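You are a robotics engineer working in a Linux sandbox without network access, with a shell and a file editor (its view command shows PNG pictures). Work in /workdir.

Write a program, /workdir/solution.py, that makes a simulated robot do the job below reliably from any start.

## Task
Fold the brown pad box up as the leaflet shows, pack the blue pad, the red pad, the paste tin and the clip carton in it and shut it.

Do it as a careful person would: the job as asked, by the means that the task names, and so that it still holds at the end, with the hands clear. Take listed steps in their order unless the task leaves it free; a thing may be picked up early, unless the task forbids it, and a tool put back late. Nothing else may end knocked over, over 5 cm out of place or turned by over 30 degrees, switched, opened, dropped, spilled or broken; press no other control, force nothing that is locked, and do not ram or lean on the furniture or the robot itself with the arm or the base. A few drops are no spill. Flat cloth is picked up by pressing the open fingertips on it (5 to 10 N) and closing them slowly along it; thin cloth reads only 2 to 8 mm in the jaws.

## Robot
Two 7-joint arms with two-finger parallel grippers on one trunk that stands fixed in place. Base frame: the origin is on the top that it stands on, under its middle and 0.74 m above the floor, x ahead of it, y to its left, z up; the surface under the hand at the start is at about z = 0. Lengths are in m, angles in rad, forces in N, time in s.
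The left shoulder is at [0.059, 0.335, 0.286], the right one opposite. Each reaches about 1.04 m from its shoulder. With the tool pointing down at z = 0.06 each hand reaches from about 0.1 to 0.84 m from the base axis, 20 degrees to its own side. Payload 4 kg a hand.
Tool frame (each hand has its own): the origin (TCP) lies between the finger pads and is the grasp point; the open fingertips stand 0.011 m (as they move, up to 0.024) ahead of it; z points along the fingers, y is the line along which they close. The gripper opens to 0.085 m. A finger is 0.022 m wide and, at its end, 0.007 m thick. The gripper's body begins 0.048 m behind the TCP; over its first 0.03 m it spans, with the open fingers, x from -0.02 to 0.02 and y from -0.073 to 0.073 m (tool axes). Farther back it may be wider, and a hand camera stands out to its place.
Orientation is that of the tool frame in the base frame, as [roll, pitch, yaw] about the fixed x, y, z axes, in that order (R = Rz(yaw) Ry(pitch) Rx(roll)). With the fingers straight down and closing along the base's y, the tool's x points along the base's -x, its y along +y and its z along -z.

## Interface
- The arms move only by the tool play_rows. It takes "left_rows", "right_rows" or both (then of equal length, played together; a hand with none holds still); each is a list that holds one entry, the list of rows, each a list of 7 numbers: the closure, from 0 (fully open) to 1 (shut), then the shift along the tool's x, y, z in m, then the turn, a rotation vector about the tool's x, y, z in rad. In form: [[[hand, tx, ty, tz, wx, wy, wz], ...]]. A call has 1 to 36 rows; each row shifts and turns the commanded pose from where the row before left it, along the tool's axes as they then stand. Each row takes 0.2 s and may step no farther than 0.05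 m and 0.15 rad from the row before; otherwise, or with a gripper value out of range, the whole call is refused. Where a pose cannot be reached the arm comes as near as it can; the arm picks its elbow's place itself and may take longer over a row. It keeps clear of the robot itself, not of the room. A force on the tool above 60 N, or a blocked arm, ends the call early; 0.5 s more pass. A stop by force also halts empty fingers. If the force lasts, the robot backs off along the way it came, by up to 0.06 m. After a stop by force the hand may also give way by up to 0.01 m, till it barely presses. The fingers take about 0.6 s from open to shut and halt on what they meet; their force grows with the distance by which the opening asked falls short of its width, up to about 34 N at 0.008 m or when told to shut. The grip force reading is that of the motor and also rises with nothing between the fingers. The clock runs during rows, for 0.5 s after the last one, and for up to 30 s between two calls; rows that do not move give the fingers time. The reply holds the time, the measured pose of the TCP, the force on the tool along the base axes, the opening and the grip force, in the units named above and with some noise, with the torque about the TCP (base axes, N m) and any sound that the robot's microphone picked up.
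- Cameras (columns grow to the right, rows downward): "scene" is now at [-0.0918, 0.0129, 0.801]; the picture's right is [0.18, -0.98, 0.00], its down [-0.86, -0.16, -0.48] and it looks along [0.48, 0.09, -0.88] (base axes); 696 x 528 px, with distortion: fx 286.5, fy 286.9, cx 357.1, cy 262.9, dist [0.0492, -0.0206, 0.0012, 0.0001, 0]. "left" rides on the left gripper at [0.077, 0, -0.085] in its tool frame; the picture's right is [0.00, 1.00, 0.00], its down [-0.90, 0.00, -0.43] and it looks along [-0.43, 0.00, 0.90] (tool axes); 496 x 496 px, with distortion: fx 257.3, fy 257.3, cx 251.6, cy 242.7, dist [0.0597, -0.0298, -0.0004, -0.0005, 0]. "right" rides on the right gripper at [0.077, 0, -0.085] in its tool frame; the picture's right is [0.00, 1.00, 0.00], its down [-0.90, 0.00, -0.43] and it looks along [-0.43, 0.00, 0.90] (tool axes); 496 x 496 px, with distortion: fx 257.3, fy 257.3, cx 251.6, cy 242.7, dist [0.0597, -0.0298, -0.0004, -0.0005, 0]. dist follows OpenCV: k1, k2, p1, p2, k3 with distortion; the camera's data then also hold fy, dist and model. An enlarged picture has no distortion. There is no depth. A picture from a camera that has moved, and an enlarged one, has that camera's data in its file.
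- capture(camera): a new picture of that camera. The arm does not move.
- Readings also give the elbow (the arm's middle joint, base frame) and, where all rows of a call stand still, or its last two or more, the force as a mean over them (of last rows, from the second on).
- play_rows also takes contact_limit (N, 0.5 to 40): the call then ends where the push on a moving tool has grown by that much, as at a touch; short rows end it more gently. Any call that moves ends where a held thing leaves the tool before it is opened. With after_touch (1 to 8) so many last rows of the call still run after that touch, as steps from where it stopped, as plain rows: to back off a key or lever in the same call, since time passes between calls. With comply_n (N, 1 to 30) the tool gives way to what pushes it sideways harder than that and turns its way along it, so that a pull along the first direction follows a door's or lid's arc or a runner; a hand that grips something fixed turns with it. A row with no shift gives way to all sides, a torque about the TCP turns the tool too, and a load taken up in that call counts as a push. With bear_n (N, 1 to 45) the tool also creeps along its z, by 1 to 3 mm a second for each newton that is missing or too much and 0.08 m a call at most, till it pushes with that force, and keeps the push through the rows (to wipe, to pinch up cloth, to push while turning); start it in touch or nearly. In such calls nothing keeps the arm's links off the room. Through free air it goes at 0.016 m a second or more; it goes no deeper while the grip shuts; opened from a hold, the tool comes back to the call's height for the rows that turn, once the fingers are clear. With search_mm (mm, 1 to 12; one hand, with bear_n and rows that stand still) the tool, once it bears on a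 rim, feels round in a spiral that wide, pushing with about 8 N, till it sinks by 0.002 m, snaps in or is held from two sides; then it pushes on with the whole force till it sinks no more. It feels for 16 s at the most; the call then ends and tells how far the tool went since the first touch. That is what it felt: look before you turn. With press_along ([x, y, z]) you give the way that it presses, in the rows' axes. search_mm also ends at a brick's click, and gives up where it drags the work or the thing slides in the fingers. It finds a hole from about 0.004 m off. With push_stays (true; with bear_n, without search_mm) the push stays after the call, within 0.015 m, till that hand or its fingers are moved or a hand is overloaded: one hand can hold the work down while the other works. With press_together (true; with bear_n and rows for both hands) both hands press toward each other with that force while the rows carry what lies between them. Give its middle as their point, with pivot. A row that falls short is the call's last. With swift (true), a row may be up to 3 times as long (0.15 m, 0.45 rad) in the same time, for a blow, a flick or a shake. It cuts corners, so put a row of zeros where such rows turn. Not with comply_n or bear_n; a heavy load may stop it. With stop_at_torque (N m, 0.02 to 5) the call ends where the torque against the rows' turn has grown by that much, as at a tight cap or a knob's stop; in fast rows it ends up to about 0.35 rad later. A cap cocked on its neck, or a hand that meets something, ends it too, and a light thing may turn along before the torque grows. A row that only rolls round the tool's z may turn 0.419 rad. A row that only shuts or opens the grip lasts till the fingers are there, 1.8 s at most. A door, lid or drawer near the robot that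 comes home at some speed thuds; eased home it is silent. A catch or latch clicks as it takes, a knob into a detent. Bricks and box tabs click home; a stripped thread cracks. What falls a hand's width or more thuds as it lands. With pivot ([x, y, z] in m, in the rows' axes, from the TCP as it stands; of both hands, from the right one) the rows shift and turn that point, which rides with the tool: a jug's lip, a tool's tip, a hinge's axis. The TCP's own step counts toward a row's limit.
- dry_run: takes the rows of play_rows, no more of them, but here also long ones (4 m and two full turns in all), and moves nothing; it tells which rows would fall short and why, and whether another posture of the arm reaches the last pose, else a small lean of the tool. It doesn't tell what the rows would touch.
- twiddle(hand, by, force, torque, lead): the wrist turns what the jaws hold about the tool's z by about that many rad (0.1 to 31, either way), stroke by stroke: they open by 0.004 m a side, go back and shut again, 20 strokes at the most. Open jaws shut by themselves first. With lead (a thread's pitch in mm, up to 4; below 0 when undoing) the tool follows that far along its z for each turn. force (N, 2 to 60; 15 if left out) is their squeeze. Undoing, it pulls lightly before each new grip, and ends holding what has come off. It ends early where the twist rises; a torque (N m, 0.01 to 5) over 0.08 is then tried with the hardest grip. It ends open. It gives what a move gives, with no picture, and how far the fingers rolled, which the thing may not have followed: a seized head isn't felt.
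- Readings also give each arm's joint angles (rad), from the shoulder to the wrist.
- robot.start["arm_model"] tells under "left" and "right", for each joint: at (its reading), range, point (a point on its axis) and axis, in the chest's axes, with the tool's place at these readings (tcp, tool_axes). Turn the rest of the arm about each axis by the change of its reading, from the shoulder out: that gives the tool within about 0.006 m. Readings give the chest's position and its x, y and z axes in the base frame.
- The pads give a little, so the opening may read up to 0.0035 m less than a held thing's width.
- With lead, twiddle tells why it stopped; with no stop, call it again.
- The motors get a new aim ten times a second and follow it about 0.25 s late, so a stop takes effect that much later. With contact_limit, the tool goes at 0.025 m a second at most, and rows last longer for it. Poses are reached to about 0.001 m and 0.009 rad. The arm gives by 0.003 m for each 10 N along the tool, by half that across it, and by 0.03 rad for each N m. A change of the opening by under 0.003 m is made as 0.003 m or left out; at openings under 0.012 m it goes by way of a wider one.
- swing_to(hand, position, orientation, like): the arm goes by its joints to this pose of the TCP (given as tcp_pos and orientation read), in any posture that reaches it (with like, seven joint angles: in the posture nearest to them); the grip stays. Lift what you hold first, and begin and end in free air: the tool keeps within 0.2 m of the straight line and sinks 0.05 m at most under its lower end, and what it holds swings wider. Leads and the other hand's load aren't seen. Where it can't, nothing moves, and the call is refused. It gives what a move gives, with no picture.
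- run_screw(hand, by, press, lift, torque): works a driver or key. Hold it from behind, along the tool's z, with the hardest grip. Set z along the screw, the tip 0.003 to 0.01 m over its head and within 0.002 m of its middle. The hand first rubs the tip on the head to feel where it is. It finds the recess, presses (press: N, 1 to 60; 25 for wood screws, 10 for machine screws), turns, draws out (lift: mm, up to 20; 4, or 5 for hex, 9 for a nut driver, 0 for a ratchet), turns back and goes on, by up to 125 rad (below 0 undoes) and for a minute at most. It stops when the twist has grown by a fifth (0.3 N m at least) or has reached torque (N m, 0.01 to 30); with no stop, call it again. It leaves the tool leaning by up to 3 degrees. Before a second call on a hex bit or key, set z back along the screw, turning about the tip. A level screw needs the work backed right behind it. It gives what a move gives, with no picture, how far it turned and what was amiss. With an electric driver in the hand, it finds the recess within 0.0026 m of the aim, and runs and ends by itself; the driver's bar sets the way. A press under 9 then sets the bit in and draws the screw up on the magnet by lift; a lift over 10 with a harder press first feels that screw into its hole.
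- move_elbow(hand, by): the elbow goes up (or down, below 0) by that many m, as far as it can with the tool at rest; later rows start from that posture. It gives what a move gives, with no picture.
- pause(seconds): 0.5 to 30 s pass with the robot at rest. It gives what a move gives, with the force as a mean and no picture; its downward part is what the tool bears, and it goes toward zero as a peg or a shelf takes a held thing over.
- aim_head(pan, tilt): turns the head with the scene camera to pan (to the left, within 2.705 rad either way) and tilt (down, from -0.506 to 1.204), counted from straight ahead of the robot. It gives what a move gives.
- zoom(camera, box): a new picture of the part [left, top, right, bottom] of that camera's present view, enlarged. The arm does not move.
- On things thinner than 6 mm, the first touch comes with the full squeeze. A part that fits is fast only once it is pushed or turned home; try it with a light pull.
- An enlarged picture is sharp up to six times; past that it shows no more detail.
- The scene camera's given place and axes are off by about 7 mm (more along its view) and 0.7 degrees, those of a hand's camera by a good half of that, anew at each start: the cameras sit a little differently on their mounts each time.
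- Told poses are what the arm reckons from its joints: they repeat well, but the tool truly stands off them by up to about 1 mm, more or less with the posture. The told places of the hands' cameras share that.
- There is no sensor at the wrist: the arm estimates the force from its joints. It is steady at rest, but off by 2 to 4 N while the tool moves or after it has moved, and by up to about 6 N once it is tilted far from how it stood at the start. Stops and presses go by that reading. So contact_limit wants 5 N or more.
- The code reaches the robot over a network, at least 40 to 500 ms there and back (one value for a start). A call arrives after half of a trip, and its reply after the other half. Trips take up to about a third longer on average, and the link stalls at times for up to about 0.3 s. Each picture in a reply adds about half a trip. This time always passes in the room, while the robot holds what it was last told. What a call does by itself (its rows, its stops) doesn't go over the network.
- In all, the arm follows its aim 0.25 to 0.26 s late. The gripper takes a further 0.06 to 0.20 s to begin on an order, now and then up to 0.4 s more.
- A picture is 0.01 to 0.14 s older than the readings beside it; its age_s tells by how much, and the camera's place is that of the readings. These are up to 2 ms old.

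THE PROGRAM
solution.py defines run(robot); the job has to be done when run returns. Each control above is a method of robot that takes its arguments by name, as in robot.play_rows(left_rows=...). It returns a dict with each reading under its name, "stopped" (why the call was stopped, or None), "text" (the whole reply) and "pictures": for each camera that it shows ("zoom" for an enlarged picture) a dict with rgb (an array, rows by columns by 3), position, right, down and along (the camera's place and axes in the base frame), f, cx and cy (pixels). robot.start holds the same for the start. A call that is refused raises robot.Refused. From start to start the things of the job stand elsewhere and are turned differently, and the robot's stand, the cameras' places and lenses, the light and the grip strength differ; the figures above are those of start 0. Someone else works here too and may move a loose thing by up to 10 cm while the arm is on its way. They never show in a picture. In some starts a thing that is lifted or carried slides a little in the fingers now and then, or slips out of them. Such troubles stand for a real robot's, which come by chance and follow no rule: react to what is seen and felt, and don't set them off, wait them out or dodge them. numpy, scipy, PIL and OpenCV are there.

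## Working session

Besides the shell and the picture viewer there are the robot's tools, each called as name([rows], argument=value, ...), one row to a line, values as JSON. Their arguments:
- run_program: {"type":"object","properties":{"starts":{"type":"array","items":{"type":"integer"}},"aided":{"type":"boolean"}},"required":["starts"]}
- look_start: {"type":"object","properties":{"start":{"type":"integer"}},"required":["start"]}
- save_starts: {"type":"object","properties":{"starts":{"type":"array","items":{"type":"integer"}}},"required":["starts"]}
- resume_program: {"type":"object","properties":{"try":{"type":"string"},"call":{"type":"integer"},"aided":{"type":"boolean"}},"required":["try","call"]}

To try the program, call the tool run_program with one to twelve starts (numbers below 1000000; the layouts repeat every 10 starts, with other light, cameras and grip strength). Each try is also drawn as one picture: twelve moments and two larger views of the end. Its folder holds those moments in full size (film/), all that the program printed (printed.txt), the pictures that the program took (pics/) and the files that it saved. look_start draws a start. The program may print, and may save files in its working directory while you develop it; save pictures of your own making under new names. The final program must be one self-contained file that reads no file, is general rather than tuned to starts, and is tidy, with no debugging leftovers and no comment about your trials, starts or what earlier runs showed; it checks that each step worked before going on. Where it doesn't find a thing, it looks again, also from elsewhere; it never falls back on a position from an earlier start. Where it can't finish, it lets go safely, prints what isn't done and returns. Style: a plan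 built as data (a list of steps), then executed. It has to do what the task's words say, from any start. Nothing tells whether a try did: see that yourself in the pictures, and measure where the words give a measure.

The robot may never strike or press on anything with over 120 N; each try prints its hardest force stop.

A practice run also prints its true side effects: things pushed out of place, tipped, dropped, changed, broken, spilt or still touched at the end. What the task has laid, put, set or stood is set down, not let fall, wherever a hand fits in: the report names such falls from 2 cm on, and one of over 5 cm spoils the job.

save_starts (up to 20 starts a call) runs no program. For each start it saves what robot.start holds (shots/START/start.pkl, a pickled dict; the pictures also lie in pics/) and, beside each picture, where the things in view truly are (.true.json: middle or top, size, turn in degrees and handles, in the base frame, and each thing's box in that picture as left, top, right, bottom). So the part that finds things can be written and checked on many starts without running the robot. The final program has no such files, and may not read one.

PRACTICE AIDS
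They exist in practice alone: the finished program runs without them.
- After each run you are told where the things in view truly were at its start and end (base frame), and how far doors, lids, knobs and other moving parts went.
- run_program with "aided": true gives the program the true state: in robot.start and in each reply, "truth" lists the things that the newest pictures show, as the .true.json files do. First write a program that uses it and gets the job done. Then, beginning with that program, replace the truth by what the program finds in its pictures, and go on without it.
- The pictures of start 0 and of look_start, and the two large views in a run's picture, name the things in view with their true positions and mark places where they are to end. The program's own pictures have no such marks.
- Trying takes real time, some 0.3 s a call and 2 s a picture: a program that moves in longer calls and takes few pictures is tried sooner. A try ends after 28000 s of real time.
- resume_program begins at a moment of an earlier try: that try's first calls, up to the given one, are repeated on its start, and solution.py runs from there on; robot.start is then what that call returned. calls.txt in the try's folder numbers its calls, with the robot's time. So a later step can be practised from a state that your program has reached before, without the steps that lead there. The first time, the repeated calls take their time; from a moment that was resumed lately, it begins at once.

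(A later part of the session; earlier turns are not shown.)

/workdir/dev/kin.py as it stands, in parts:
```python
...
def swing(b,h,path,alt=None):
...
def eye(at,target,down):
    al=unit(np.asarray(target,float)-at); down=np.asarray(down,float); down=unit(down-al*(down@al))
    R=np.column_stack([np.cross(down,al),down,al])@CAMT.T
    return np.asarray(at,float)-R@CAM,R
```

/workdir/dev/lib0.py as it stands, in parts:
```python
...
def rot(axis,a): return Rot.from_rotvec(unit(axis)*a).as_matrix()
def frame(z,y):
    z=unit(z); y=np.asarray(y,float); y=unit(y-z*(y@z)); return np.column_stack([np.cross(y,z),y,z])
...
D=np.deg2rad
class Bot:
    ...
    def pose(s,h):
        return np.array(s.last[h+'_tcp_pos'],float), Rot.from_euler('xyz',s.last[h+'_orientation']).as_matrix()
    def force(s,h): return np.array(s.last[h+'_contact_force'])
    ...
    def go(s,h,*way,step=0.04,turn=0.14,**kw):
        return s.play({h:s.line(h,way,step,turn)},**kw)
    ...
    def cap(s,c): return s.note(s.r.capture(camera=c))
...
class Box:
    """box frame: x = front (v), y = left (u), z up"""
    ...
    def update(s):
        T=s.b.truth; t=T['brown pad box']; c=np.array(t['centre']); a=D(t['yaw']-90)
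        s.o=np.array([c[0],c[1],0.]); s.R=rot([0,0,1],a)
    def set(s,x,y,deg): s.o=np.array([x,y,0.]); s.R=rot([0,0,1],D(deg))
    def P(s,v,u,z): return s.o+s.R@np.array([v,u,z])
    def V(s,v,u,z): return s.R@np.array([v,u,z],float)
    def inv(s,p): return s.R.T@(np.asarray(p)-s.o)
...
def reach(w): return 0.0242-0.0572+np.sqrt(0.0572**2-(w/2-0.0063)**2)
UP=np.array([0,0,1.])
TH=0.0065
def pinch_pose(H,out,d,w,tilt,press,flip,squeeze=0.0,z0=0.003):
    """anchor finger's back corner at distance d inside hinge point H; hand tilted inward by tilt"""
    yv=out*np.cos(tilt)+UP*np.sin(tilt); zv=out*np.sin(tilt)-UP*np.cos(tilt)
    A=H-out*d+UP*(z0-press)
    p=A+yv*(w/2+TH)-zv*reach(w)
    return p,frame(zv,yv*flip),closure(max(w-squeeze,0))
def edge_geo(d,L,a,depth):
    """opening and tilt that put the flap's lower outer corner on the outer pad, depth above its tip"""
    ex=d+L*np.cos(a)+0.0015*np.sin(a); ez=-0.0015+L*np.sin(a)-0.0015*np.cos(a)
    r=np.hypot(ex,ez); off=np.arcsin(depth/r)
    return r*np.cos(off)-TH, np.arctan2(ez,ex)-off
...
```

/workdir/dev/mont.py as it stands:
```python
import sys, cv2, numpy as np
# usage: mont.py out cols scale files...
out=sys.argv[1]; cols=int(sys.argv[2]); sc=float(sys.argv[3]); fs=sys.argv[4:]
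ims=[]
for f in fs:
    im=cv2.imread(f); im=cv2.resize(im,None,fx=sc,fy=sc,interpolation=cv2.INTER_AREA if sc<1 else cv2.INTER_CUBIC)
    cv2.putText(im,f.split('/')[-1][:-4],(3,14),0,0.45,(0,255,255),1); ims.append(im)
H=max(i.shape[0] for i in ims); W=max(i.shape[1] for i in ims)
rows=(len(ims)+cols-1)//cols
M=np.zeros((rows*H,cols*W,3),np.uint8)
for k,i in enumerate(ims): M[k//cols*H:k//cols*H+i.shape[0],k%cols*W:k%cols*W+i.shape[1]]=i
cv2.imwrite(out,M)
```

View /workdir/dev/m.png

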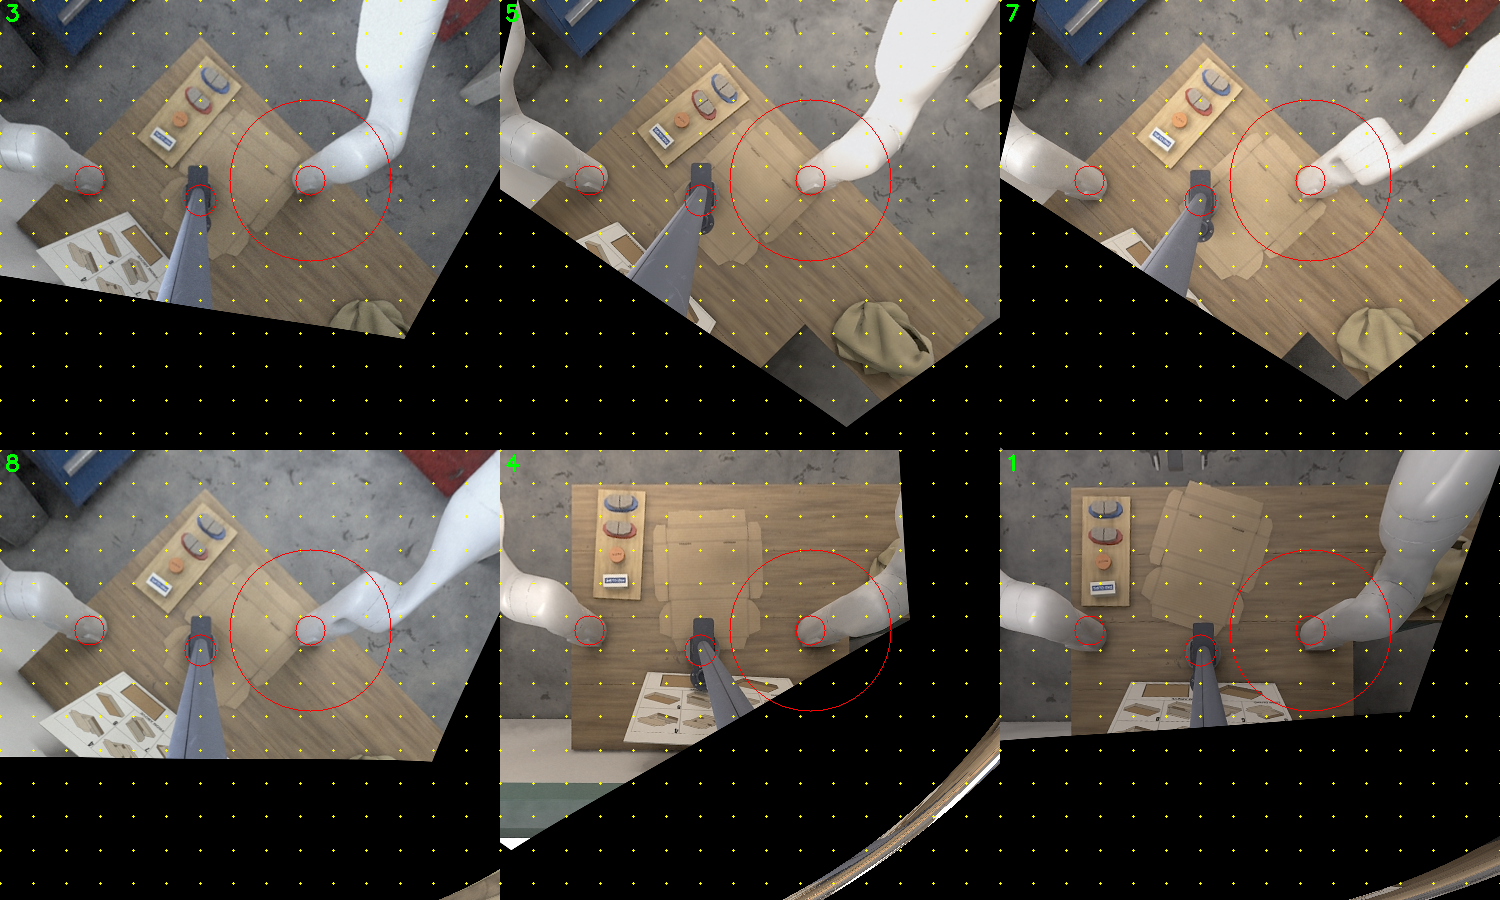

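```bash
cd /workdir; cat > dev/e6.py <<'EOF'
def run(robot):
    b=Bot(robot); B=Box(b); B.set(0.2637,-0.018,1.8); h='right'
    def st(s,name):
        t=b.truth['brown pad box']; p,R=b.pose(h); q,Q=b.cmd[h]
        print(s,'dp',np.round(B.R.T@(p-q)*1e3,1),'F',np.round(B.R.T@b.force(h),1),'w',b.last[h+'_gripper_width'],b.last[h+'_grip_force'],'ang',[b.truth[n]['now'] for n in name],t['centre'][:2],t['yaw'])
    Rd=frame([0,0,-1],[0,1,0])
    p,R=eye(np.array([0.3,0.05,0.4]),[-0.05,0,0.1],[1,0,0])
    b.go(h,(p,R)); b.cap(h)
    p,R=eye(np.array([0.2,-0.15,0.42]),[-0.05,0,0.1],[1,-1,0])
    b.go(h,(p,R)); b.cap(h)
    p,R=eye(np.array([0.2,0.2,0.42]),[-0.05,0,0.1],[1,1,0])
    b.go(h,([0.35,-0.3,0.3],Rd)); b.go('left',(p,R)); b.cap('left'); b.go('left',([0.35,0.45,0.25],Rd)); b.cap('scene')
    def pry(H,out,d,L,fl,name,tops,press=0.011,sq=0.004,bias=1):
        print('PRY d',d,'press',press,'sq',sq,'bias',bias)
        w0=d+L-TH; A=np.arange(0,tops[-1]+1,5); path=[]
        for a in A:
            w,t=edge_geo(d,L,D(a),0.0005); path.append(pinch_pose(H,out,d,w,t+D(bias),press,fl,sq))
        p,R,g=pinch_pose(H,out,d,min(w0+0.008,0.085),D(-2),-0.01,fl)
        if np.linalg.norm(b.cmd[h][0]-p)>0.1: swing(b,h,[(p+UP*0.08,R),(p,R)]+path)
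        b.go(h,(p,R,g),(p,R,g),pinch_pose(H,out,d,min(w0+0.008,0.085),D(-2),press,fl)); st('down',name)
        k=0
        for top in tops:
            n=int(top/5)+1; r=b.go(h,*path[k:n]); k=n; st('to %d'%top,name)
            if r['stopped'] or b.last[h+'_grip_force']<2: break
        p,R=b.cmd[h]
        b.go(h,(p+UP*(press+0.002)+out*0.003,R,b.grip[h]-0.1),(p+UP*0.06+out*0.01,),step=0.02); b.cap('scene'); st('off',name)
        return b.truth[name[-1]]['now']
    for d,press,sq in ((0.005,0.011,0.004),(0.005,0.016,0.008),(0.04,0.016,0.008),(0.02,0.016,0.012)):
        B.o[:2]=b.truth['brown pad box']['centre'][:2]
        if pry(B.P(0.1137,0,0),B.V(1,0,0),d,0.041,1,['front wall','wall top','inner wall'],[0,5,10,15,20,30,40,50,55],press,sq)>4: break
EOF
cat dev/lib0.py dev/model.py dev/kin.py dev/e6.py > solution.py
```

```text
(no output)
```

run_program(starts=[4], aided=true)

```text
start 4: the program ran to its end; ended at 83 s after 48 calls; force stops 1, the hardest at 60 N; side effects: none; picture: runs/016_start4/film.png
truly, at the start (base frame, m): brown pad box middle [0.264, -0.018, 0.002], turned 92.0 degrees; blue pad middle [0.43, 0.238, 0.021], turned 89.0 degrees; brown pad box inside top [0.262, -0.018, 0.003], turned 92.0 degrees; red pad middle [0.353, 0.242, 0.021], turned 84.0 degrees; paste tin middle [0.274, 0.246, 0.023], turned 95.0 degrees; clip carton middle [0.199, 0.249, 0.023], turned 91.0 degrees; brown pad box inner wall middle [0.399, -0.014, 0.002], turned to -0.0 degrees (shut 90.0, open 0.0); brown pad box wall top middle [0.374, -0.015, 0.002], turned to -0.0 degrees (shut 90.0, open 0.0); brown pad box front wall middle [0.35, -0.015, 0.002], turned to -0.0 degrees (shut 90.0, open 0.0); brown pad box left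 front ear middle [0.356, -0.156, 0.002], turned to -0.0 degrees (shut 90.0, open 0.0); brown pad box right front ear middle [0.347, 0.125, 0.002], turned to -0.0 degrees (shut 90.0, open 0.0); brown pad box left side middle [0.268, -0.159, 0.002], turned to 0.0 degrees (shut 90.0, open 0.0); brown pad box right side middle [0.259, 0.122, 0.002], turned to 0.0 degrees (shut 90.0, open 0.0); pad kit board middle [0.314, 0.244, 0.006], turned 87.0 degrees; brown pad box back wall middle [0.178, -0.021, 0.002], turned to -0.0 degrees (shut 90.0, open 0.0); brown pad box left back ear middle [0.183, -0.161, 0.002], turned to 0.0 degrees (shut 90.0, open 0.0)
truly, at the end (base frame, m): brown pad box middle [0.274, -0.016, 0.002], turned 91.0 degrees; blue pad middle [0.43, 0.238, 0.021], turned 89.0 degrees; brown pad box inside top [0.272, -0.016, 0.003], turned 91.0 degrees; red pad middle [0.353, 0.242, 0.021], turned 84.0 degrees; paste tin middle [0.274, 0.246, 0.023], turned 95.0 degrees; clip carton middle [0.199, 0.249, 0.023], turned 91.0 degrees; brown pad box inner wall middle [0.409, -0.013, 0.005], turned to 11.0 degrees (shut 90.0, open 0.0); brown pad box wall top middle [0.385, -0.014, 0.002], turned to -0.2 degrees (shut 90.0, open 0.0); brown pad box front wall middle [0.36, -0.015, 0.002], turned to -0.2 degrees (shut 90.0, open 0.0); brown pad box right front ear middle [0.359, 0.126, 0.002], turned to 0.4 degrees (shut 90.0, open 0.0); brown pad box left front ear middle [0.365, -0.155, 0.002], turned to 0.3 degrees (shut 90.0, open 0.0); brown pad box right side middle [0.271, 0.124, 0.002], turned to 0.2 degrees (shut 90.0, open 0.0); brown pad box left side middle [0.277, -0.157, 0.002], turned to 0.1 degrees (shut 90.0, open 0.0); brown pad box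 back wall middle [0.188, -0.018, 0.002], turned to 0.0 degrees (shut 90.0, open 0.0); brown pad box right back ear middle [0.186, 0.122, 0.002], turned to 0.1 degrees (shut 90.0, open 0.0); brown pad box left back ear middle [0.192, -0.158, 0.002], turned to 0.1 degrees (shut 90.0, open 0.0)
truly, parts that move: brown pad box inner wall turns from 90 (shut) to 0 (open) degrees: -0 at the start, -0.4 to 31.9 on the way, 11 at the end; brown pad box wall top turns from 90 (shut) to 0 (open) degrees: -0 at the start, -0.8 to 13.5 on the way, -0.2 at the end; brown pad box front wall turns from 90 (shut) to 0 (open) degrees: -0 at the start, -0.4 to 0.1 on the way, -0.2 at the end; brown pad box left front ear turns from 90 (shut) to 0 (open) degrees: -0 at the start, -0 to 0.3 on the way, 0.3 at the end; brown pad box right front ear turns from 90 (shut) to 0 (open) degrees: -0 at the start, -0 to 0.4 on the way, 0.4 at the end; brown pad box left side turns from 90 (shut) to 0 (open) degrees: 0 at the start, 0 to 0.1 on the way, 0.1 at the end; brown pad box right side turns from 90 (shut) to 0 (open) degrees: 0 at the start, 0 to 0.2 on the way, 0.2 at the end; brown pad box back wall turns from 90 (shut) to 0 (open) degrees: -0 at the start, -0.3 to 0.1 on the way, 0 at the end
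 0.0317 0.0 ang [-0.4, -0.8, 1.1] [0.283, -0.015] 92.0
off dp [-0.  -0.2 -1. ] F [-1.2  1.8 -0.5] w 0.04 0.0 ang [-0.3, -0.4, 0.7] [0.279, -0.015] 92.0
PRY d 0.04 press 0.016 sq 0.008 bias 1
STOP stopped in row 5 (right hand): the force on the tool passed its limit at 60 N (the readings are from after the stop); the commanded pose is now the measured one
down dp [0. 0. 0.] F [0.2 2.1 3.7] w 0.0829 0.5 ang [-0.0, 0.0, 0.7] [0.279, -0.015] 92.0
to 0 dp [ 5.5  1.  16.8] F [ 2.5 -1.4 31.8] w 0.0704 27.2 ang [0.1, 0.5, 0.1] [0.282, -0.014] 92.0
to 5 dp [ 5.4  0.9 15. ] F [ 3.2 -2.1 30.5] w 0.071 22.3 ang [0.1, 1.3, 0.9] [0.282, -0.014] 92.0
to 10 dp [ 5.3  1.2 14.6] F [ 3.8 -1.3 29.3] w 0.071 22.4 ang [0.1, 3.4, 3.1] [0.282, -0.014] 92.0
to 15 dp [ 5.8  1.2 15.1] F [ 4.1 -1.4 30.8] w 0.0691 22.3 ang [0.1, 5.9, 5.6] [0.282, -0.014] 92.0
to 20 dp [ 6.1  1.  14.3] F [ 3.7 -2.5 30. ] w 0.0691 21.8 ang [0.1, 7.6, 7.7] [0.282, -0.014] 92.0
to 30 dp [ 6.6  1.3 14.4] F [ 5.1 -0.9 30.1] w 0.0672 22.4 ang [0.1, 11.9, 12.2] [0.282, -0.014] 92.0
STOP stopped in row 2 (right hand): the held thing left the tool; the commanded pose is now the measured one
to 40 dp [0. 0. 0.] F [0.3 2.7 4. ] w 0.0621 0.4 ang [-0.0, 0.4, -0.2] [0.282, -0.016] 92.0
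off dp [-0.5  0.6 -0.3] F [-1.3  3.  -0.1] w 0.0694 0.0 ang [-0.0, 0.4, -0.2] [0.281, -0.016] 92.0
PRY d 0.02 press 0.016 sq 0.012 bias 1
down dp [ 2.1  0.9 14.5] F [-4.  -4.2 31.8] w 0.0653 11.3 ang [-0.1, 0.8, -0.2] [0.281, -0.016] 92.0
to 0 dp [ 6.4  1.9 17.1] F [ 1.6 -2.6 32.8] w 0.0467 22.6 ang [-0.2, 1.2, -0.4] [0.283, -0.015] 92.0
to 5 dp [ 6.3  1.7 16.2] F [ 3.9 -2.4 31.8] w 0.0467 19.7 ang [-0.2, 2.6, 1.8] [0.283, -0.015] 92.0
to 10 dp [ 6.5  1.8 15.9] F [ 3.4 -3.2 30.8] w 0.0464 20.2 ang [-0.2, 4.4, 3.9] [0.283, -0.015] 92.0
to 15 dp [ 6.2  1.9 15.3] F [ 4.  -2.2 29.7] w 0.0464 18.0 ang [-0.3, 6.5, 6.0] [0.283, -0.015] 92.0
to 20 dp [ 6.8  1.9 15.2] F [ 5.  -1.1 27.9] w 0.0454 20.8 ang [-0.3, 8.1, 8.1] [0.283, -0.015] 92.0
to 30 dp [ 7.5  2.  14.6] F [ 5.8  0.2 28.7] w 0.0442 17.9 ang [-0.3, 11.6, 12.1] [0.283, -0.015] 92.0
to 40 dp [ 8.5  2.3 13.7] F [ 9.5  1.6 28.4] w 0.0432 18.3 ang [-0.3, 13.5, 17.7] [0.283, -0.015] 92.0
to 50 dp [ 8.7  2.2 13.3] F [10.   6.1 29.9] w 0.0413 17.0 ang [-0.3, 13.1, 25.6] [0.282, -0.015] 91.0
to 55 dp [ 8.4  1.6 12.7] F [10.1  5.3 28.3] w 0.0397 16.3 ang [-0.3, 10.5, 31.9] [0.28, -0.015] 91.0
off dp [-0.   0.8 -0.1] F [-1.1  2.3  0.5] w 0.0451 0.0 ang [-0.2, -0.2, 11.0] [0.274, -0.016] 91.0
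```

```bash
cd /workdir; R=$(ls -d runs/* | tail -1); cat $R/printed.txt; python3 dev/mont.py dev/m.png 3 1 $(ls $R/pics/*left.png $R/pics/*right.png | grep -v 000_)
```

```text
PRY d 0.005 press 0.011 sq 0.004 bias 1
swing right q [ 0.26  0.75 -0.77  1.67  0.58  0.99  0.37] room 0.104 lim 0.26 miss 0.0000
  got [ 0.28  0.74 -0.74  1.66  0.55  0.98  0.39] None t 26.3
down dp [-0.1  0.6  9.9] F [-2.6 -1.  22.1] w 0.0496 5.6 ang [-0.1, -0.1, 0.4] [0.264, -0.018] 92.0
to 0 dp [ 2.3  1.  11.2] F [-1.1 -1.  23.6] w 0.0384 12.1 ang [-0.1, -0.4, 0.6] [0.266, -0.018] 92.0
to 5 dp [ 2.4  1.1 10.4] F [ 1.7 -1.5 22. ] w 0.0384 11.5 ang [-0.1, -0.1, 4.0] [0.266, -0.018] 92.0
to 10 dp [ 2.6  1.3 10.2] F [ 1.7 -0.2 20.2] w 0.0384 11.0 ang [-0.1, 0.7, 7.5] [0.266, -0.018] 92.0
to 15 dp [2.8 1.  9.9] F [ 2.2 -0.2 21. ] w 0.0384 10.9 ang [-0.2, 1.6, 10.7] [0.266, -0.018] 92.0
STOP stopped in row 1 (right hand): the held thing left the tool; the commanded pose is now the measured one
to 20 dp [0. 0. 0.] F [0.  0.8 4.1] w 0.0365 0.1 ang [-0.2, -0.2, 0.6] [0.274, -0.017] 92.0
off dp [-0.7 -0.1 -0.2] F [-1.1  2.7 -0.9] w 0.0445 0.0 ang [-0.1, -0.2, 0.6] [0.273, -0.017] 92.0
PRY d 0.005 press 0.016 sq 0.008 bias 1
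down dp [ 0.8  1.2 15. ] F [-4.2 -3.2 31.1] w 0.0496 8.6 ang [-0.2, -0.5, 1.0] [0.273, -0.017] 92.0
to 0 dp [ 4.1  1.9 16.4] F [-0.5  0.1 31.6] w 0.0352 15.2 ang [-0.2, -0.7, 1.0] [0.275, -0.017] 92.0
to 5 dp [ 4.4  1.8 15.7] F [ 2.  -0.6 32.5] w 0.0358 16.4 ang [-0.2, -0.5, 4.3] [0.275, -0.017] 92.0
to 10 dp [ 4.3  2.  15.4] F [ 1.4  0.3 31.1] w 0.0352 15.5 ang [-0.2, 0.0, 7.9] [0.275, -0.017] 92.0
to 15 dp [ 4.1  2.1 15.2] F [ 0.9 -0.2 30.7] w 0.0355 19.1 ang [-0.2, 0.7, 11.2] [0.275, -0.017] 92.0
STOP stopped in row 1 (right hand): the held thing left the tool; the commanded pose is now the measured one
to 20 dp [0. 0. 0.] F [-1.1  0.4  3.2] w 0.0317 0.0 ang [-0.4, -0.8, 1.1] [0.283, -0.015] 92.0
off dp [-0.  -0.2 -1. ] F [-1.2  1.8 -0.5] w 0.04 0.0 ang [-0.3, -0.4, 0.7] [0.279, -0.015] 92.0
PRY d 0.04 press 0.016 sq 0.008 bias 1
STOP stopped in row 5 (right hand): the force on the tool passed its limit at 60 N (the readings are from after the stop); the commanded pose is now the measured one
down dp [0. 0. 0.] F [0.2 2.1 3.7] w 0.0829 0.5 ang [-0.0, 0.0, 0.7] [0.279, -0.015] 92.0
to 0 dp [ 5.5  1.  16.8] F [ 2.5 -1.4 31.8] w 0.0704 27.2 ang [0.1, 0.5, 0.1] [0.282, -0.014] 92.0
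to 5 dp [ 5.4  0.9 15. ] F [ 3.2 -2.1 30.5] w 0.071 22.3 ang [0.1, 1.3, 0.9] [0.282, -0.014] 92.0
to 10 dp [ 5.3  1.2 14.6] F [ 3.8 -1.3 29.3] w 0.071 22.4 ang [0.1, 3.4, 3.1] [0.282, -0.014] 92.0
to 15 dp [ 5.8  1.2 15.1] F [ 4.1 -1.4 30.8] w 0.0691 22.3 ang [0.1, 5.9, 5.6] [0.282, -0.014] 92.0
to 20 dp [ 6.1  1.  14.3] F [ 3.7 -2.5 30. ] w 0.0691 21.8 ang [0.1, 7.6, 7.7] [0.282, -0.014] 92.0
to 30 dp [ 6.6  1.3 14.4] F [ 5.1 -0.9 30.1] w 0.0672 22.4 ang [0.1, 11.9, 12.2] [0.282, -0.014] 92.0
STOP stopped in row 2 (right hand): the held thing left the tool; the commanded pose is now the measured one
to 40 dp [0. 0. 0.] F [0.3 2.7 4. ] w 0.0621 0.4 ang [-0.0, 0.4, -0.2] [0.282, -0.016] 92.0
off dp [-0.5  0.6 -0.3] F [-1.3  3.  -0.1] w 0.0694 0.0 ang [-0.0, 0.4, -0.2] [0.281, -0.016] 92.0
PRY d 0.02 press 0.016 sq 0.012 bias 1
down dp [ 2.1  0.9 14.5] F [-4.  -4.2 31.8] w 0.0653 11.3 ang [-0.1, 0.8, -0.2] [0.281, -0.016] 92.0
to 0 dp [ 6.4  1.9 17.1] F [ 1.6 -2.6 32.8] w 0.0467 22.6 ang [-0.2, 1.2, -0.4] [0.283, -0.015] 92.0
to 5 dp [ 6.3  1.7 16.2] F [ 3.9 -2.4 31.8] w 0.0467 19.7 ang [-0.2, 2.6, 1.8] [0.283, -0.015] 92.0
to 10 dp [ 6.5  1.8 15.9] F [ 3.4 -3.2 30.8] w 0.0464 20.2 ang [-0.2, 4.4, 3.9] [0.283, -0.015] 92.0
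to 15 dp [ 6.2  1.9 15.3] F [ 4.  -2.2 29.7] w 0.0464 18.0 ang [-0.3, 6.5, 6.0] [0.283, -0.015] 92.0
to 20 dp [ 6.8  1.9 15.2] F [ 5.  -1.1 27.9] w 0.0454 20.8 ang [-0.3, 8.1, 8.1] [0.283, -0.015] 92.0
to 30 dp [ 7.5  2.  14.6] F [ 5.8  0.2 28.7] w 0.0442 17.9 ang [-0.3, 11.6, 12.1] [0.283, -0.015] 92.0
to 40 dp [ 8.5  2.3 13.7] F [ 9.5  1.6 28.4] w 0.0432 18.3 ang [-0.3, 13.5, 17.7] [0.283, -0.015] 92.0
to 50 dp [ 8.7  2.2 13.3] F [10.   6.1 29.9] w 0.0413 17.0 ang [-0.3, 13.1, 25.6] [0.282, -0.015] 91.0
to 55 dp [ 8.4  1.6 12.7] F [10.1  5.3 28.3] w 0.0397 16.3 ang [-0.3, 10.5, 31.9] [0.28, -0.015] 91.0
off dp [-0.   0.8 -0.1] F [-1.1  2.3  0.5] w 0.0451 0.0 ang [-0.2, -0.2, 11.0] [0.274, -0.016] 91.0
```

View /workdir/dev/m.png

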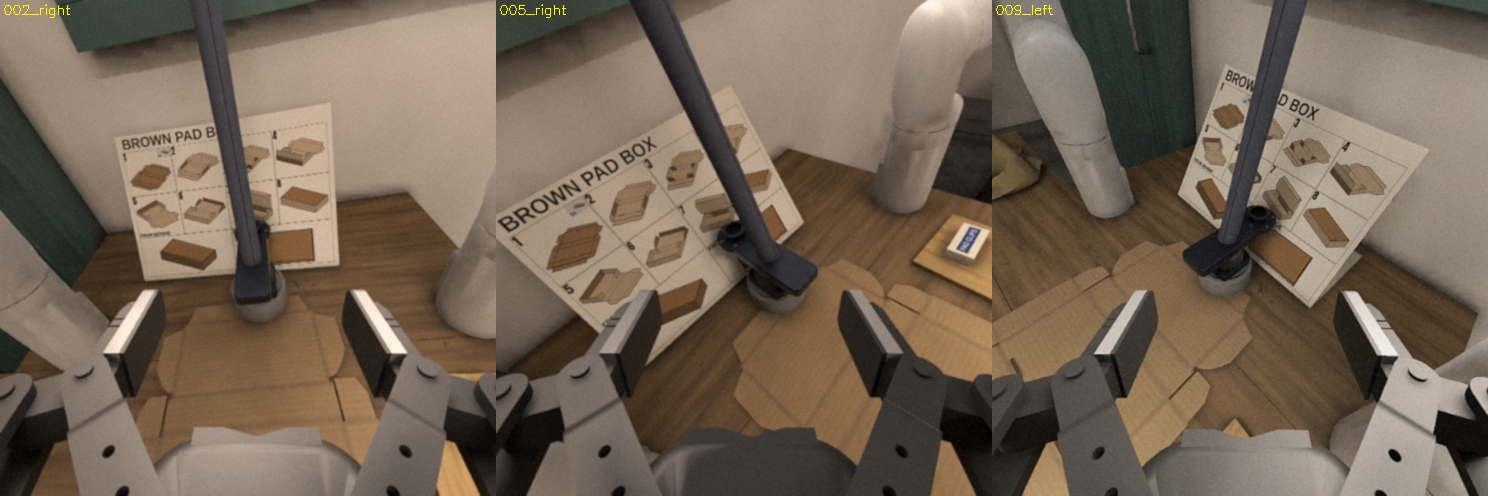

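```bash
cd /workdir; cat >> dev/kin.py <<'EOF'
def refit(B):
    T=B.b.truth; B.update(); l,r=np.array(T['right side']['centre']),np.array(T['left side']['centre'])
    a=np.arctan2(l[1]-r[1],l[0]-r[0])-np.pi/2
    if abs(np.rad2deg(a)-(T['brown pad box']['yaw']-90))<0.8: B.R=rot(UP,a)
def bear(b,h,N,way=None):
    """lower the hand till it presses with N; returns the extra depth"""
    p,R=b.cmd[h]; z0=p[2]
    for i in range(4):
        f=b.force(h)[2]
        if abs(f-N)<2.5: break
        b.go(h,(b.cmd[h][0]-UP*np.clip((N-f)/2400,-0.01,0.008),),step=0.004)
    return z0-b.cmd[h][0][2]
EOF
cat > dev/e6.py <<'EOF'
def run(robot):
    b=Bot(robot); B=Box(b); h='right'
    def pry(H,out,d,L,fl,name,tops,N=25,sq=0.005,bias=1):
        print('PRY',name,'d',d,'N',N,'sq',sq,'bias',bias)
        Hb=B.inv(H); ob=B.R.T@out
        def st(s):
            p,R=b.pose(h); w=b.last[h+'_gripper_width']; y=R[:,1]*np.sign(R[:,1]@out); z=R[:,2]
            tip=p+z*reach(w)+y*w/2; anc=p+z*reach(w)-y*(w/2+TH); an=[b.truth[n]['now'] for n in name]
            c=np.array(b.truth['brown pad box']['centre'])*[1,1,0]; Hn=c+B.R@Hb+UP*0.0015; a=D(sum(an))
            if len(an)==2: Hn=Hn+0.0062*((np.cos(D(an[0]))-1)*out+np.sin(D(an[0]))*UP)
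            e=Hn+L*(np.cos(a)*out+np.sin(a)*UP)+0.0015*(np.sin(a)*out-np.cos(a)*UP)
            print(' %s ang %s tilt %.1f depth %.1f gap %.1f anchor d %.1f z %.1f w %.1f grip %.0f F'%(s,an,np.rad2deg(np.arcsin(y[2])),(tip-e)@z*1e3,(tip-e)@y*1e3,(c+B.R@Hb-anc)@out*1e3,anc[2]*1e3,w*1e3,b.last[h+'_grip_force']),np.round([b.force(h)@out,b.force(h)[2]]))
        w0=d+L-TH; A=np.arange(0,tops[-1]+1,5)
        def path(press): return [pinch_pose(H,out,d,*(np.array(edge_geo(d,L,D(a),0.0005))+[0,D(bias)]),press,fl,sq) for a in A]
        p,R,g=pinch_pose(H,out,d,min(w0+0.008,0.085),D(-2),-0.01,fl)
        if np.linalg.norm(b.cmd[h][0]-p)>0.06:
            b.go(h,(b.cmd[h][0]*[1,1,0]+UP*0.15,)); swing(b,h,[(p+UP*0.1,R),(p,R)]+path(0))
        b.go(h,(p,R,g),(p,R,g),(p-UP*0.012,),(p-UP*0.016,)); press=0.006+bear(b,h,N); st('down %.4f'%press)
        k=0; P=path(press)
        for top in tops:
            n=int(top/5)+1; r=b.go(h,*P[k:n]); k=n; st('to %d'%top)
            if r['stopped'] or b.last[h+'_grip_force']<2: break
        p,R=b.cmd[h]; up=b.pose(h)[0][2]-p[2]
        b.go(h,(p+UP*(up+0.002),R,b.grip[h]-0.1),(p+UP*0.06+out*0.01,),step=0.02); st('off')
        return b.truth[name[-1]]['now']
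    refit(B); tops=[0,10,20,25,30,35,40,45,50,55]
    pry(B.P(0,-0.119,0),B.V(0,-1,0),0.035,0.042,-1,['left side'],tops); refit(B)
    pry(B.P(0.1137,0,0),B.V(1,0,0),0.035,0.041,1,['wall top','inner wall'],tops,N=30,sq=0.008); refit(B)
    pry(B.P(0,0.119,0),B.V(0,1,0),0.035,0.042,1,['right side'],[0,55]); refit(B)
    b.go(h,(b.cmd[h][0]*[1,1,0]+UP*0.15,)); swing(b,h,[(np.array([0.3,-0.3,0.2]),b.cmd[h][1])]); b.cap('scene'); refit(B)
    pry(B.P(-0.2245,0.085,0),B.V(-1,0,0),0.035,0.0345,-1,['lid flap'],tops,N=30,sq=0.008)
EOF
cat dev/lib0.py dev/model.py dev/kin.py dev/e6.py > solution.py
```

```text
(no output)
```

run_program(starts=[0], aided=true)

```text
start 0: the program ran to its end; ended at 93 s after 50 calls; force stops 0; side effects: none; picture: runs/017_start0/film.png
truly, at the start (base frame, m): brown pad box middle [0.308, -0.007, 0.002], turned 77.0 degrees; blue pad middle [0.428, 0.268, 0.021], turned 95.0 degrees; brown pad box inside top [0.307, -0.006, 0.003], turned 77.0 degrees; red pad middle [0.351, 0.264, 0.021], turned 90.0 degrees; paste tin middle [0.272, 0.261, 0.023], turned 101.0 degrees; clip carton middle [0.197, 0.257, 0.023], turned 97.0 degrees; brown pad box front wall middle [0.392, -0.026, 0.002], turned to -0.0 degrees (shut 90.0, open 0.0); brown pad box wall top middle [0.416, -0.032, 0.002], turned to -0.0 degrees (shut 90.0, open 0.0); brown pad box inner wall middle [0.44, -0.038, 0.002], turned to -0.0 degrees (shut 90.0, open 0.0); brown pad box right front ear middle [0.426, 0.11, 0.002], turned to -0.0 degrees (shut 90.0, open 0.0); brown pad box left front ear middle [0.362, -0.164, 0.002], turned to -0.0 degrees (shut 90.0, open 0.0); brown pad box right side middle [0.341, 0.13, 0.002], turned to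 0.0 degrees (shut 90.0, open 0.0); brown pad box back wall middle [0.225, 0.013, 0.002], turned to -0.0 degrees (shut 90.0, open 0.0); brown pad box left side middle [0.276, -0.143, 0.002], turned to 0.0 degrees (shut 90.0, open 0.0); brown pad box right back ear middle [0.258, 0.15, 0.002], turned to 0.0 degrees (shut 90.0, open 0.0); brown pad box left back ear middle [0.193, -0.124, 0.002], turned to 0.0 degrees (shut 90.0, open 0.0)
truly, at the end (base frame, m): brown pad box middle [0.303, -0.007, 0.002], turned 77.0 degrees; blue pad middle [0.428, 0.268, 0.021], turned 95.0 degrees; brown pad box inside top [0.302, -0.007, 0.003], turned 77.0 degrees; red pad middle [0.351, 0.264, 0.021], turned 90.0 degrees; paste tin middle [0.272, 0.261, 0.023], turned 101.0 degrees; clip carton middle [0.197, 0.257, 0.023], turned 97.0 degrees; brown pad box right lid wing middle [0.169, 0.158, 0.002], turned to 0.3 degrees (shut 90.0, open 0.0); brown pad box lid flap middle [0.068, 0.048, 0.004], turned to 8.2 degrees (shut 90.0, open 0.0); brown pad box lid middle [0.142, 0.031, 0.002], turned to 0.0 degrees (shut 90.0, open 0.0); brown pad box back wall middle [0.22, 0.012, 0.002], turned to -0.0 degrees (shut 90.0, open 0.0); brown pad box left lid wing middle [0.109, -0.095, 0.002], turned to 0.2 degrees (shut 90.0, open 0.0); pad kit board middle [0.312, 0.262, 0.006], turned 93.0 degrees; brown pad box left back ear middle [0.188, -0.124, 0.006], turned to 0.1 degrees (shut 90.0, open 0.0); pad box leaflet middle [-0.165, -0.036, 0.133], turned 91.0 degrees; brown pad box left side middle [0.271, -0.144, 0.006], turned to 12.1 degrees (shut 90.0, open 0.0); brown pad box right front ear middle [0.421, 0.109, 0.005], turned to 0.3 degrees (shut 90.0, open 0.0)
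truly, parts that move: brown pad box front wall turns from 90 (shut) to 0 (open) degrees: -0 at the start, -0.1 to 0.3 on the way, 0.2 at the end; brown pad box wall top turns from 90 (shut) to 0 (open) degrees: -0 at the start, -0 to 10 on the way, 0.5 at the end; brown pad box inner wall turns from 90 (shut) to 0 (open) degrees: -0 at the start, -0.4 to 9.7 on the way, 0.5 at the end; brown pad box right front ear turns from 90 (shut) to 0 (open) degrees: -0 at the start, -0 to 0.3 on the way, 0.3 at the end; brown pad box left front ear turns from 90 (shut) to 0 (open) degrees: -0 at the start, -0 to -0 on the way, 0 at the end; brown pad box right side turns from 90 (shut) to 0 (open) degrees: 0 at the start, 0 to 9.6 on the way, 9.6 at the end; brown pad box back wall turns from 90 (shut) to 0 (open) degrees: -0 at the start, -0.3 to 0.1 on the way, -0 at the end; brown pad box left side turns from 90 (shut) to 0 (open) degrees: 0 at the start, 0 to 30.6 on the way, 12.1 at the end
1.4 w 65.5 grip 19 F [ 2. 28.]
 to 25 ang [10.0, 9.7] tilt 10.9 depth 0.5 gap -0.2 anchor d 31.8 z 0.9 w 65.5 grip 19 F [ 3. 28.]
 to 30 ang [4.0, 4.0] tilt 14.5 depth -1.6 gap 2.8 anchor d 23.1 z -8.7 w 61.9 grip 8 F [4. 8.]
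STOP stopped in row 1 (right hand): the held thing left the tool; the commanded pose is now the measured one
 to 35 ang [0.5, 0.5] tilt 17.2 depth -6.8 gap 3.1 anchor d 21.6 z -11.5 w 60.0 grip 0 F [1. 3.]
 off ang [0.5, 0.5] tilt 17.2 depth -61.3 gap 35.9 anchor d 12.9 z 48.2 w 66.9 grip 0 F [-1. -1.]
PRY ['right side'] d 0.035 N 25 sq 0.005 bias 1
swing right q [ 1.19  0.71  0.24  1.44 -0.17  1.04  2.01] room 0.152 lim 0.42 miss 0.0000
  got [ 1.2   0.72  0.26  1.44 -0.18  1.04  2.02] None t 44.5
 down 0.0157 ang [0.1] tilt -2.4 depth 0.6 gap 11.3 anchor d 35.6 z 2.7 w 82.5 grip 12 F [-5. 24.]
 to 0 ang [0.0] tilt -1.8 depth 0.2 gap 0.8 anchor d 33.2 z 2.2 w 69.5 grip 16 F [-2. 26.]
 to 55 ang [9.6] tilt 28.5 depth -18.8 gap -5.6 anchor d 30.7 z -10.9 w 60.0 grip 0 F [1. 4.]
 off ang [9.6] tilt 28.5 depth -65.8 gap 34.5 anchor d 22.4 z 47.1 w 65.2 grip 0 F [-1.  0.]
swing right q [-1.65  0.65 -1.66  2.32  0.22  0.79  2.79] room 0.080 lim 0.21 miss 0.0000
  got [-1.64  0.67 -1.67  2.31  0.26  0.8   2.74] None t 63.9
PRY ['lid flap'] d 0.035 N 30 sq 0.008 bias 1
swing right q [ 1.04  0.71 -0.78  1.7   0.62  1.   -0.71] room 0.057 lim 0.72 miss 0.0000
  got [ 1.06  0.7  -0.74  1.7   0.58  0.99 -0.67] None t 76.1
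 down 0.0158 ang [0.1] tilt -2.2 depth 0.4 gap 11.0 anchor d 36.5 z 2.4 w 75.6 grip 13 F [-2. 29.]
 to 0 ang [0.1] tilt -2.0 depth 0.3 gap 0.7 anchor d 31.2 z 2.0 w 60.0 grip 21 F [ 5. 35.]
 to 10 ang [6.1] tilt 1.4 depth 0.4 gap 0.6 anchor d 31.4 z 1.6 w 60.0 grip 18 F [ 6. 29.]
 to 20 ang [14.7] tilt 6.3 depth 0.3 gap 0.3 anchor d 32.0 z 1.3 w 60.0 grip 19 F [ 7. 29.]
 to 25 ang [20.4] tilt 9.4 depth 0.2 gap -0.0 anchor d 30.8 z 1.4 w 58.0 grip 20 F [ 8. 29.]
 to 30 ang [24.5] tilt 11.8 depth 0.4 gap 0.2 anchor d 30.5 z 1.0 w 57.6 grip 19 F [ 8. 28.]
 to 35 ang [29.6] tilt 14.9 depth 0.3 gap -0.0 anchor d 31.5 z 0.3 w 58.0 grip 20 F [ 7. 29.]
 to 40 ang [7.6] tilt 17.7 depth -4.4 gap -2.5 anchor d 25.8 z -10.1 w 52.8 grip 2 F [-0.  7.]
STOP stopped in row 1 (right hand): the held thing left the tool; the commanded pose is now the measured one
 to 45 ang [8.2] tilt 20.1 depth -6.3 gap -3.3 anchor d 25.5 z -10.3 w 51.7 grip 0 F [1. 4.]
 off ang [8.2] tilt 20.1 depth -59.9 gap 31.5 anchor d 17.9 z 49.6 w 58.7 grip 0 F [ 0. -0.]
```

```bash
cd /workdir; R=$(ls -d runs/* | tail -1); cat $R/printed.txt
```

```text
PRY ['left side'] d 0.035 N 25 sq 0.005 bias 1
swing right q [ 0.69  0.26 -0.02  2.28 -0.03  0.58  2.22] room 0.128 lim 0.14 miss 0.0000
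  got [ 0.67  0.26 -0.04  2.28 -0.02  0.58  2.21] None t 4.1
 down 0.0106 ang [0.0] tilt -1.8 depth 0.4 gap 10.1 anchor d 36.9 z 2.1 w 82.5 grip 12 F [ 4. 26.]
 to 0 ang [0.0] tilt -1.9 depth 0.3 gap 0.5 anchor d 33.5 z 2.3 w 69.5 grip 16 F [ 6. 28.]
 to 10 ang [6.7] tilt 2.4 depth -0.0 gap 0.5 anchor d 34.5 z 1.7 w 70.5 grip 18 F [ 7. 23.]
 to 20 ang [16.4] tilt 7.9 depth -0.1 gap -0.2 anchor d 33.3 z 1.8 w 68.0 grip 19 F [ 9. 23.]
 to 25 ang [21.0] tilt 10.8 depth 0.1 gap -0.3 anchor d 33.3 z 1.1 w 67.6 grip 18 F [ 7. 24.]
 to 30 ang [26.1] tilt 13.8 depth 0.1 gap -0.1 anchor d 32.4 z 1.1 w 66.3 grip 18 F [ 8. 23.]
 to 35 ang [30.6] tilt 16.6 depth -0.1 gap -0.2 anchor d 32.7 z 1.0 w 65.9 grip 15 F [ 8. 22.]
 to 40 ang [12.2] tilt 20.2 depth -9.1 gap -2.3 anchor d 27.8 z -6.8 w 61.6 grip 1 F [1. 2.]
 off ang [12.2] tilt 20.1 depth -62.7 gap 31.6 anchor d 21.9 z 52.5 w 69.5 grip 0 F [-0. -1.]
PRY ['wall top', 'inner wall'] d 0.035 N 30 sq 0.008 bias 1
swing right q [ 0.76  0.6   0.15  1.65 -0.14  0.92  0.8 ] room 0.087 lim 0.48 miss 0.0000
  got [ 0.76  0.6   0.15  1.65 -0.14  0.92  0.8 ] None t 24.0
 down 0.0169 ang [0.1, 0.0] tilt -2.5 depth 0.7 gap 12.9 anchor d 35.8 z 2.7 w 83.2 grip 15 F [-2. 28.]
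 to 0 ang [0.6, -0.4] tilt -1.9 depth 0.4 gap 0.1 anchor d 31.3 z 2.2 w 65.9 grip 21 F [-1. 34.]
 to 10 ang [3.8, 3.4] tilt 2.6 depth 0.3 gap 0.0 anchor d 31.4 z 2.0 w 65.9 grip 20 F [ 2. 29.]
 to 20 ang [7.9, 7.4] tilt 7.9 depth 0.5 gap -0.2 anchor d 31.6 z 1.4 w 65.5 grip 19 F [ 2. 28.]
 to 25 ang [10.0, 9.7] tilt 10.9 depth 0.5 gap -0.2 anchor d 31.8 z 0.9 w 65.5 grip 19 F [ 3. 28.]
 to 30 ang [4.0, 4.0] tilt 14.5 depth -1.6 gap 2.8 anchor d 23.1 z -8.7 w 61.9 grip 8 F [4. 8.]
STOP stopped in row 1 (right hand): the held thing left the tool; the commanded pose is now the measured one
 to 35 ang [0.5, 0.5] tilt 17.2 depth -6.8 gap 3.1 anchor d 21.6 z -11.5 w 60.0 grip 0 F [1. 3.]
 off ang [0.5, 0.5] tilt 17.2 depth -61.3 gap 35.9 anchor d 12.9 z 48.2 w 66.9 grip 0 F [-1. -1.]
PRY ['right side'] d 0.035 N 25 sq 0.005 bias 1
swing right q [ 1.19  0.71  0.24  1.44 -0.17  1.04  2.01] room 0.152 lim 0.42 miss 0.0000
  got [ 1.2   0.72  0.26  1.44 -0.18  1.04  2.02] None t 44.5
 down 0.0157 ang [0.1] tilt -2.4 depth 0.6 gap 11.3 anchor d 35.6 z 2.7 w 82.5 grip 12 F [-5. 24.]
 to 0 ang [0.0] tilt -1.8 depth 0.2 gap 0.8 anchor d 33.2 z 2.2 w 69.5 grip 16 F [-2. 26.]
 to 55 ang [9.6] tilt 28.5 depth -18.8 gap -5.6 anchor d 30.7 z -10.9 w 60.0 grip 0 F [1. 4.]
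 off ang [9.6] tilt 28.5 depth -65.8 gap 34.5 anchor d 22.4 z 47.1 w 65.2 grip 0 F [-1.  0.]
swing right q [-1.65  0.65 -1.66  2.32  0.22  0.79  2.79] room 0.080 lim 0.21 miss 0.0000
  got [-1.64  0.67 -1.67  2.31  0.26  0.8   2.74] None t 63.9
PRY ['lid flap'] d 0.035 N 30 sq 0.008 bias 1
swing right q [ 1.04  0.71 -0.78  1.7   0.62  1.   -0.71] room 0.057 lim 0.72 miss 0.0000
  got [ 1.06  0.7  -0.74  1.7   0.58  0.99 -0.67] None t 76.1
 down 0.0158 ang [0.1] tilt -2.2 depth 0.4 gap 11.0 anchor d 36.5 z 2.4 w 75.6 grip 13 F [-2. 29.]
 to 0 ang [0.1] tilt -2.0 depth 0.3 gap 0.7 anchor d 31.2 z 2.0 w 60.0 grip 21 F [ 5. 35.]
 to 10 ang [6.1] tilt 1.4 depth 0.4 gap 0.6 anchor d 31.4 z 1.6 w 60.0 grip 18 F [ 6. 29.]
 to 20 ang [14.7] tilt 6.3 depth 0.3 gap 0.3 anchor d 32.0 z 1.3 w 60.0 grip 19 F [ 7. 29.]
 to 25 ang [20.4] tilt 9.4 depth 0.2 gap -0.0 anchor d 30.8 z 1.4 w 58.0 grip 20 F [ 8. 29.]
 to 30 ang [24.5] tilt 11.8 depth 0.4 gap 0.2 anchor d 30.5 z 1.0 w 57.6 grip 19 F [ 8. 28.]
 to 35 ang [29.6] tilt 14.9 depth 0.3 gap -0.0 anchor d 31.5 z 0.3 w 58.0 grip 20 F [ 7. 29.]
 to 40 ang [7.6] tilt 17.7 depth -4.4 gap -2.5 anchor d 25.8 z -10.1 w 52.8 grip 2 F [-0.  7.]
STOP stopped in row 1 (right hand): the held thing left the tool; the commanded pose is now the measured one
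 to 45 ang [8.2] tilt 20.1 depth -6.3 gap -3.3 anchor d 25.5 z -10.3 w 51.7 grip 0 F [1. 4.]
 off ang [8.2] tilt 20.1 depth -59.9 gap 31.5 anchor d 17.9 z 49.6 w 58.7 grip 0 F [ 0. -0.]
```

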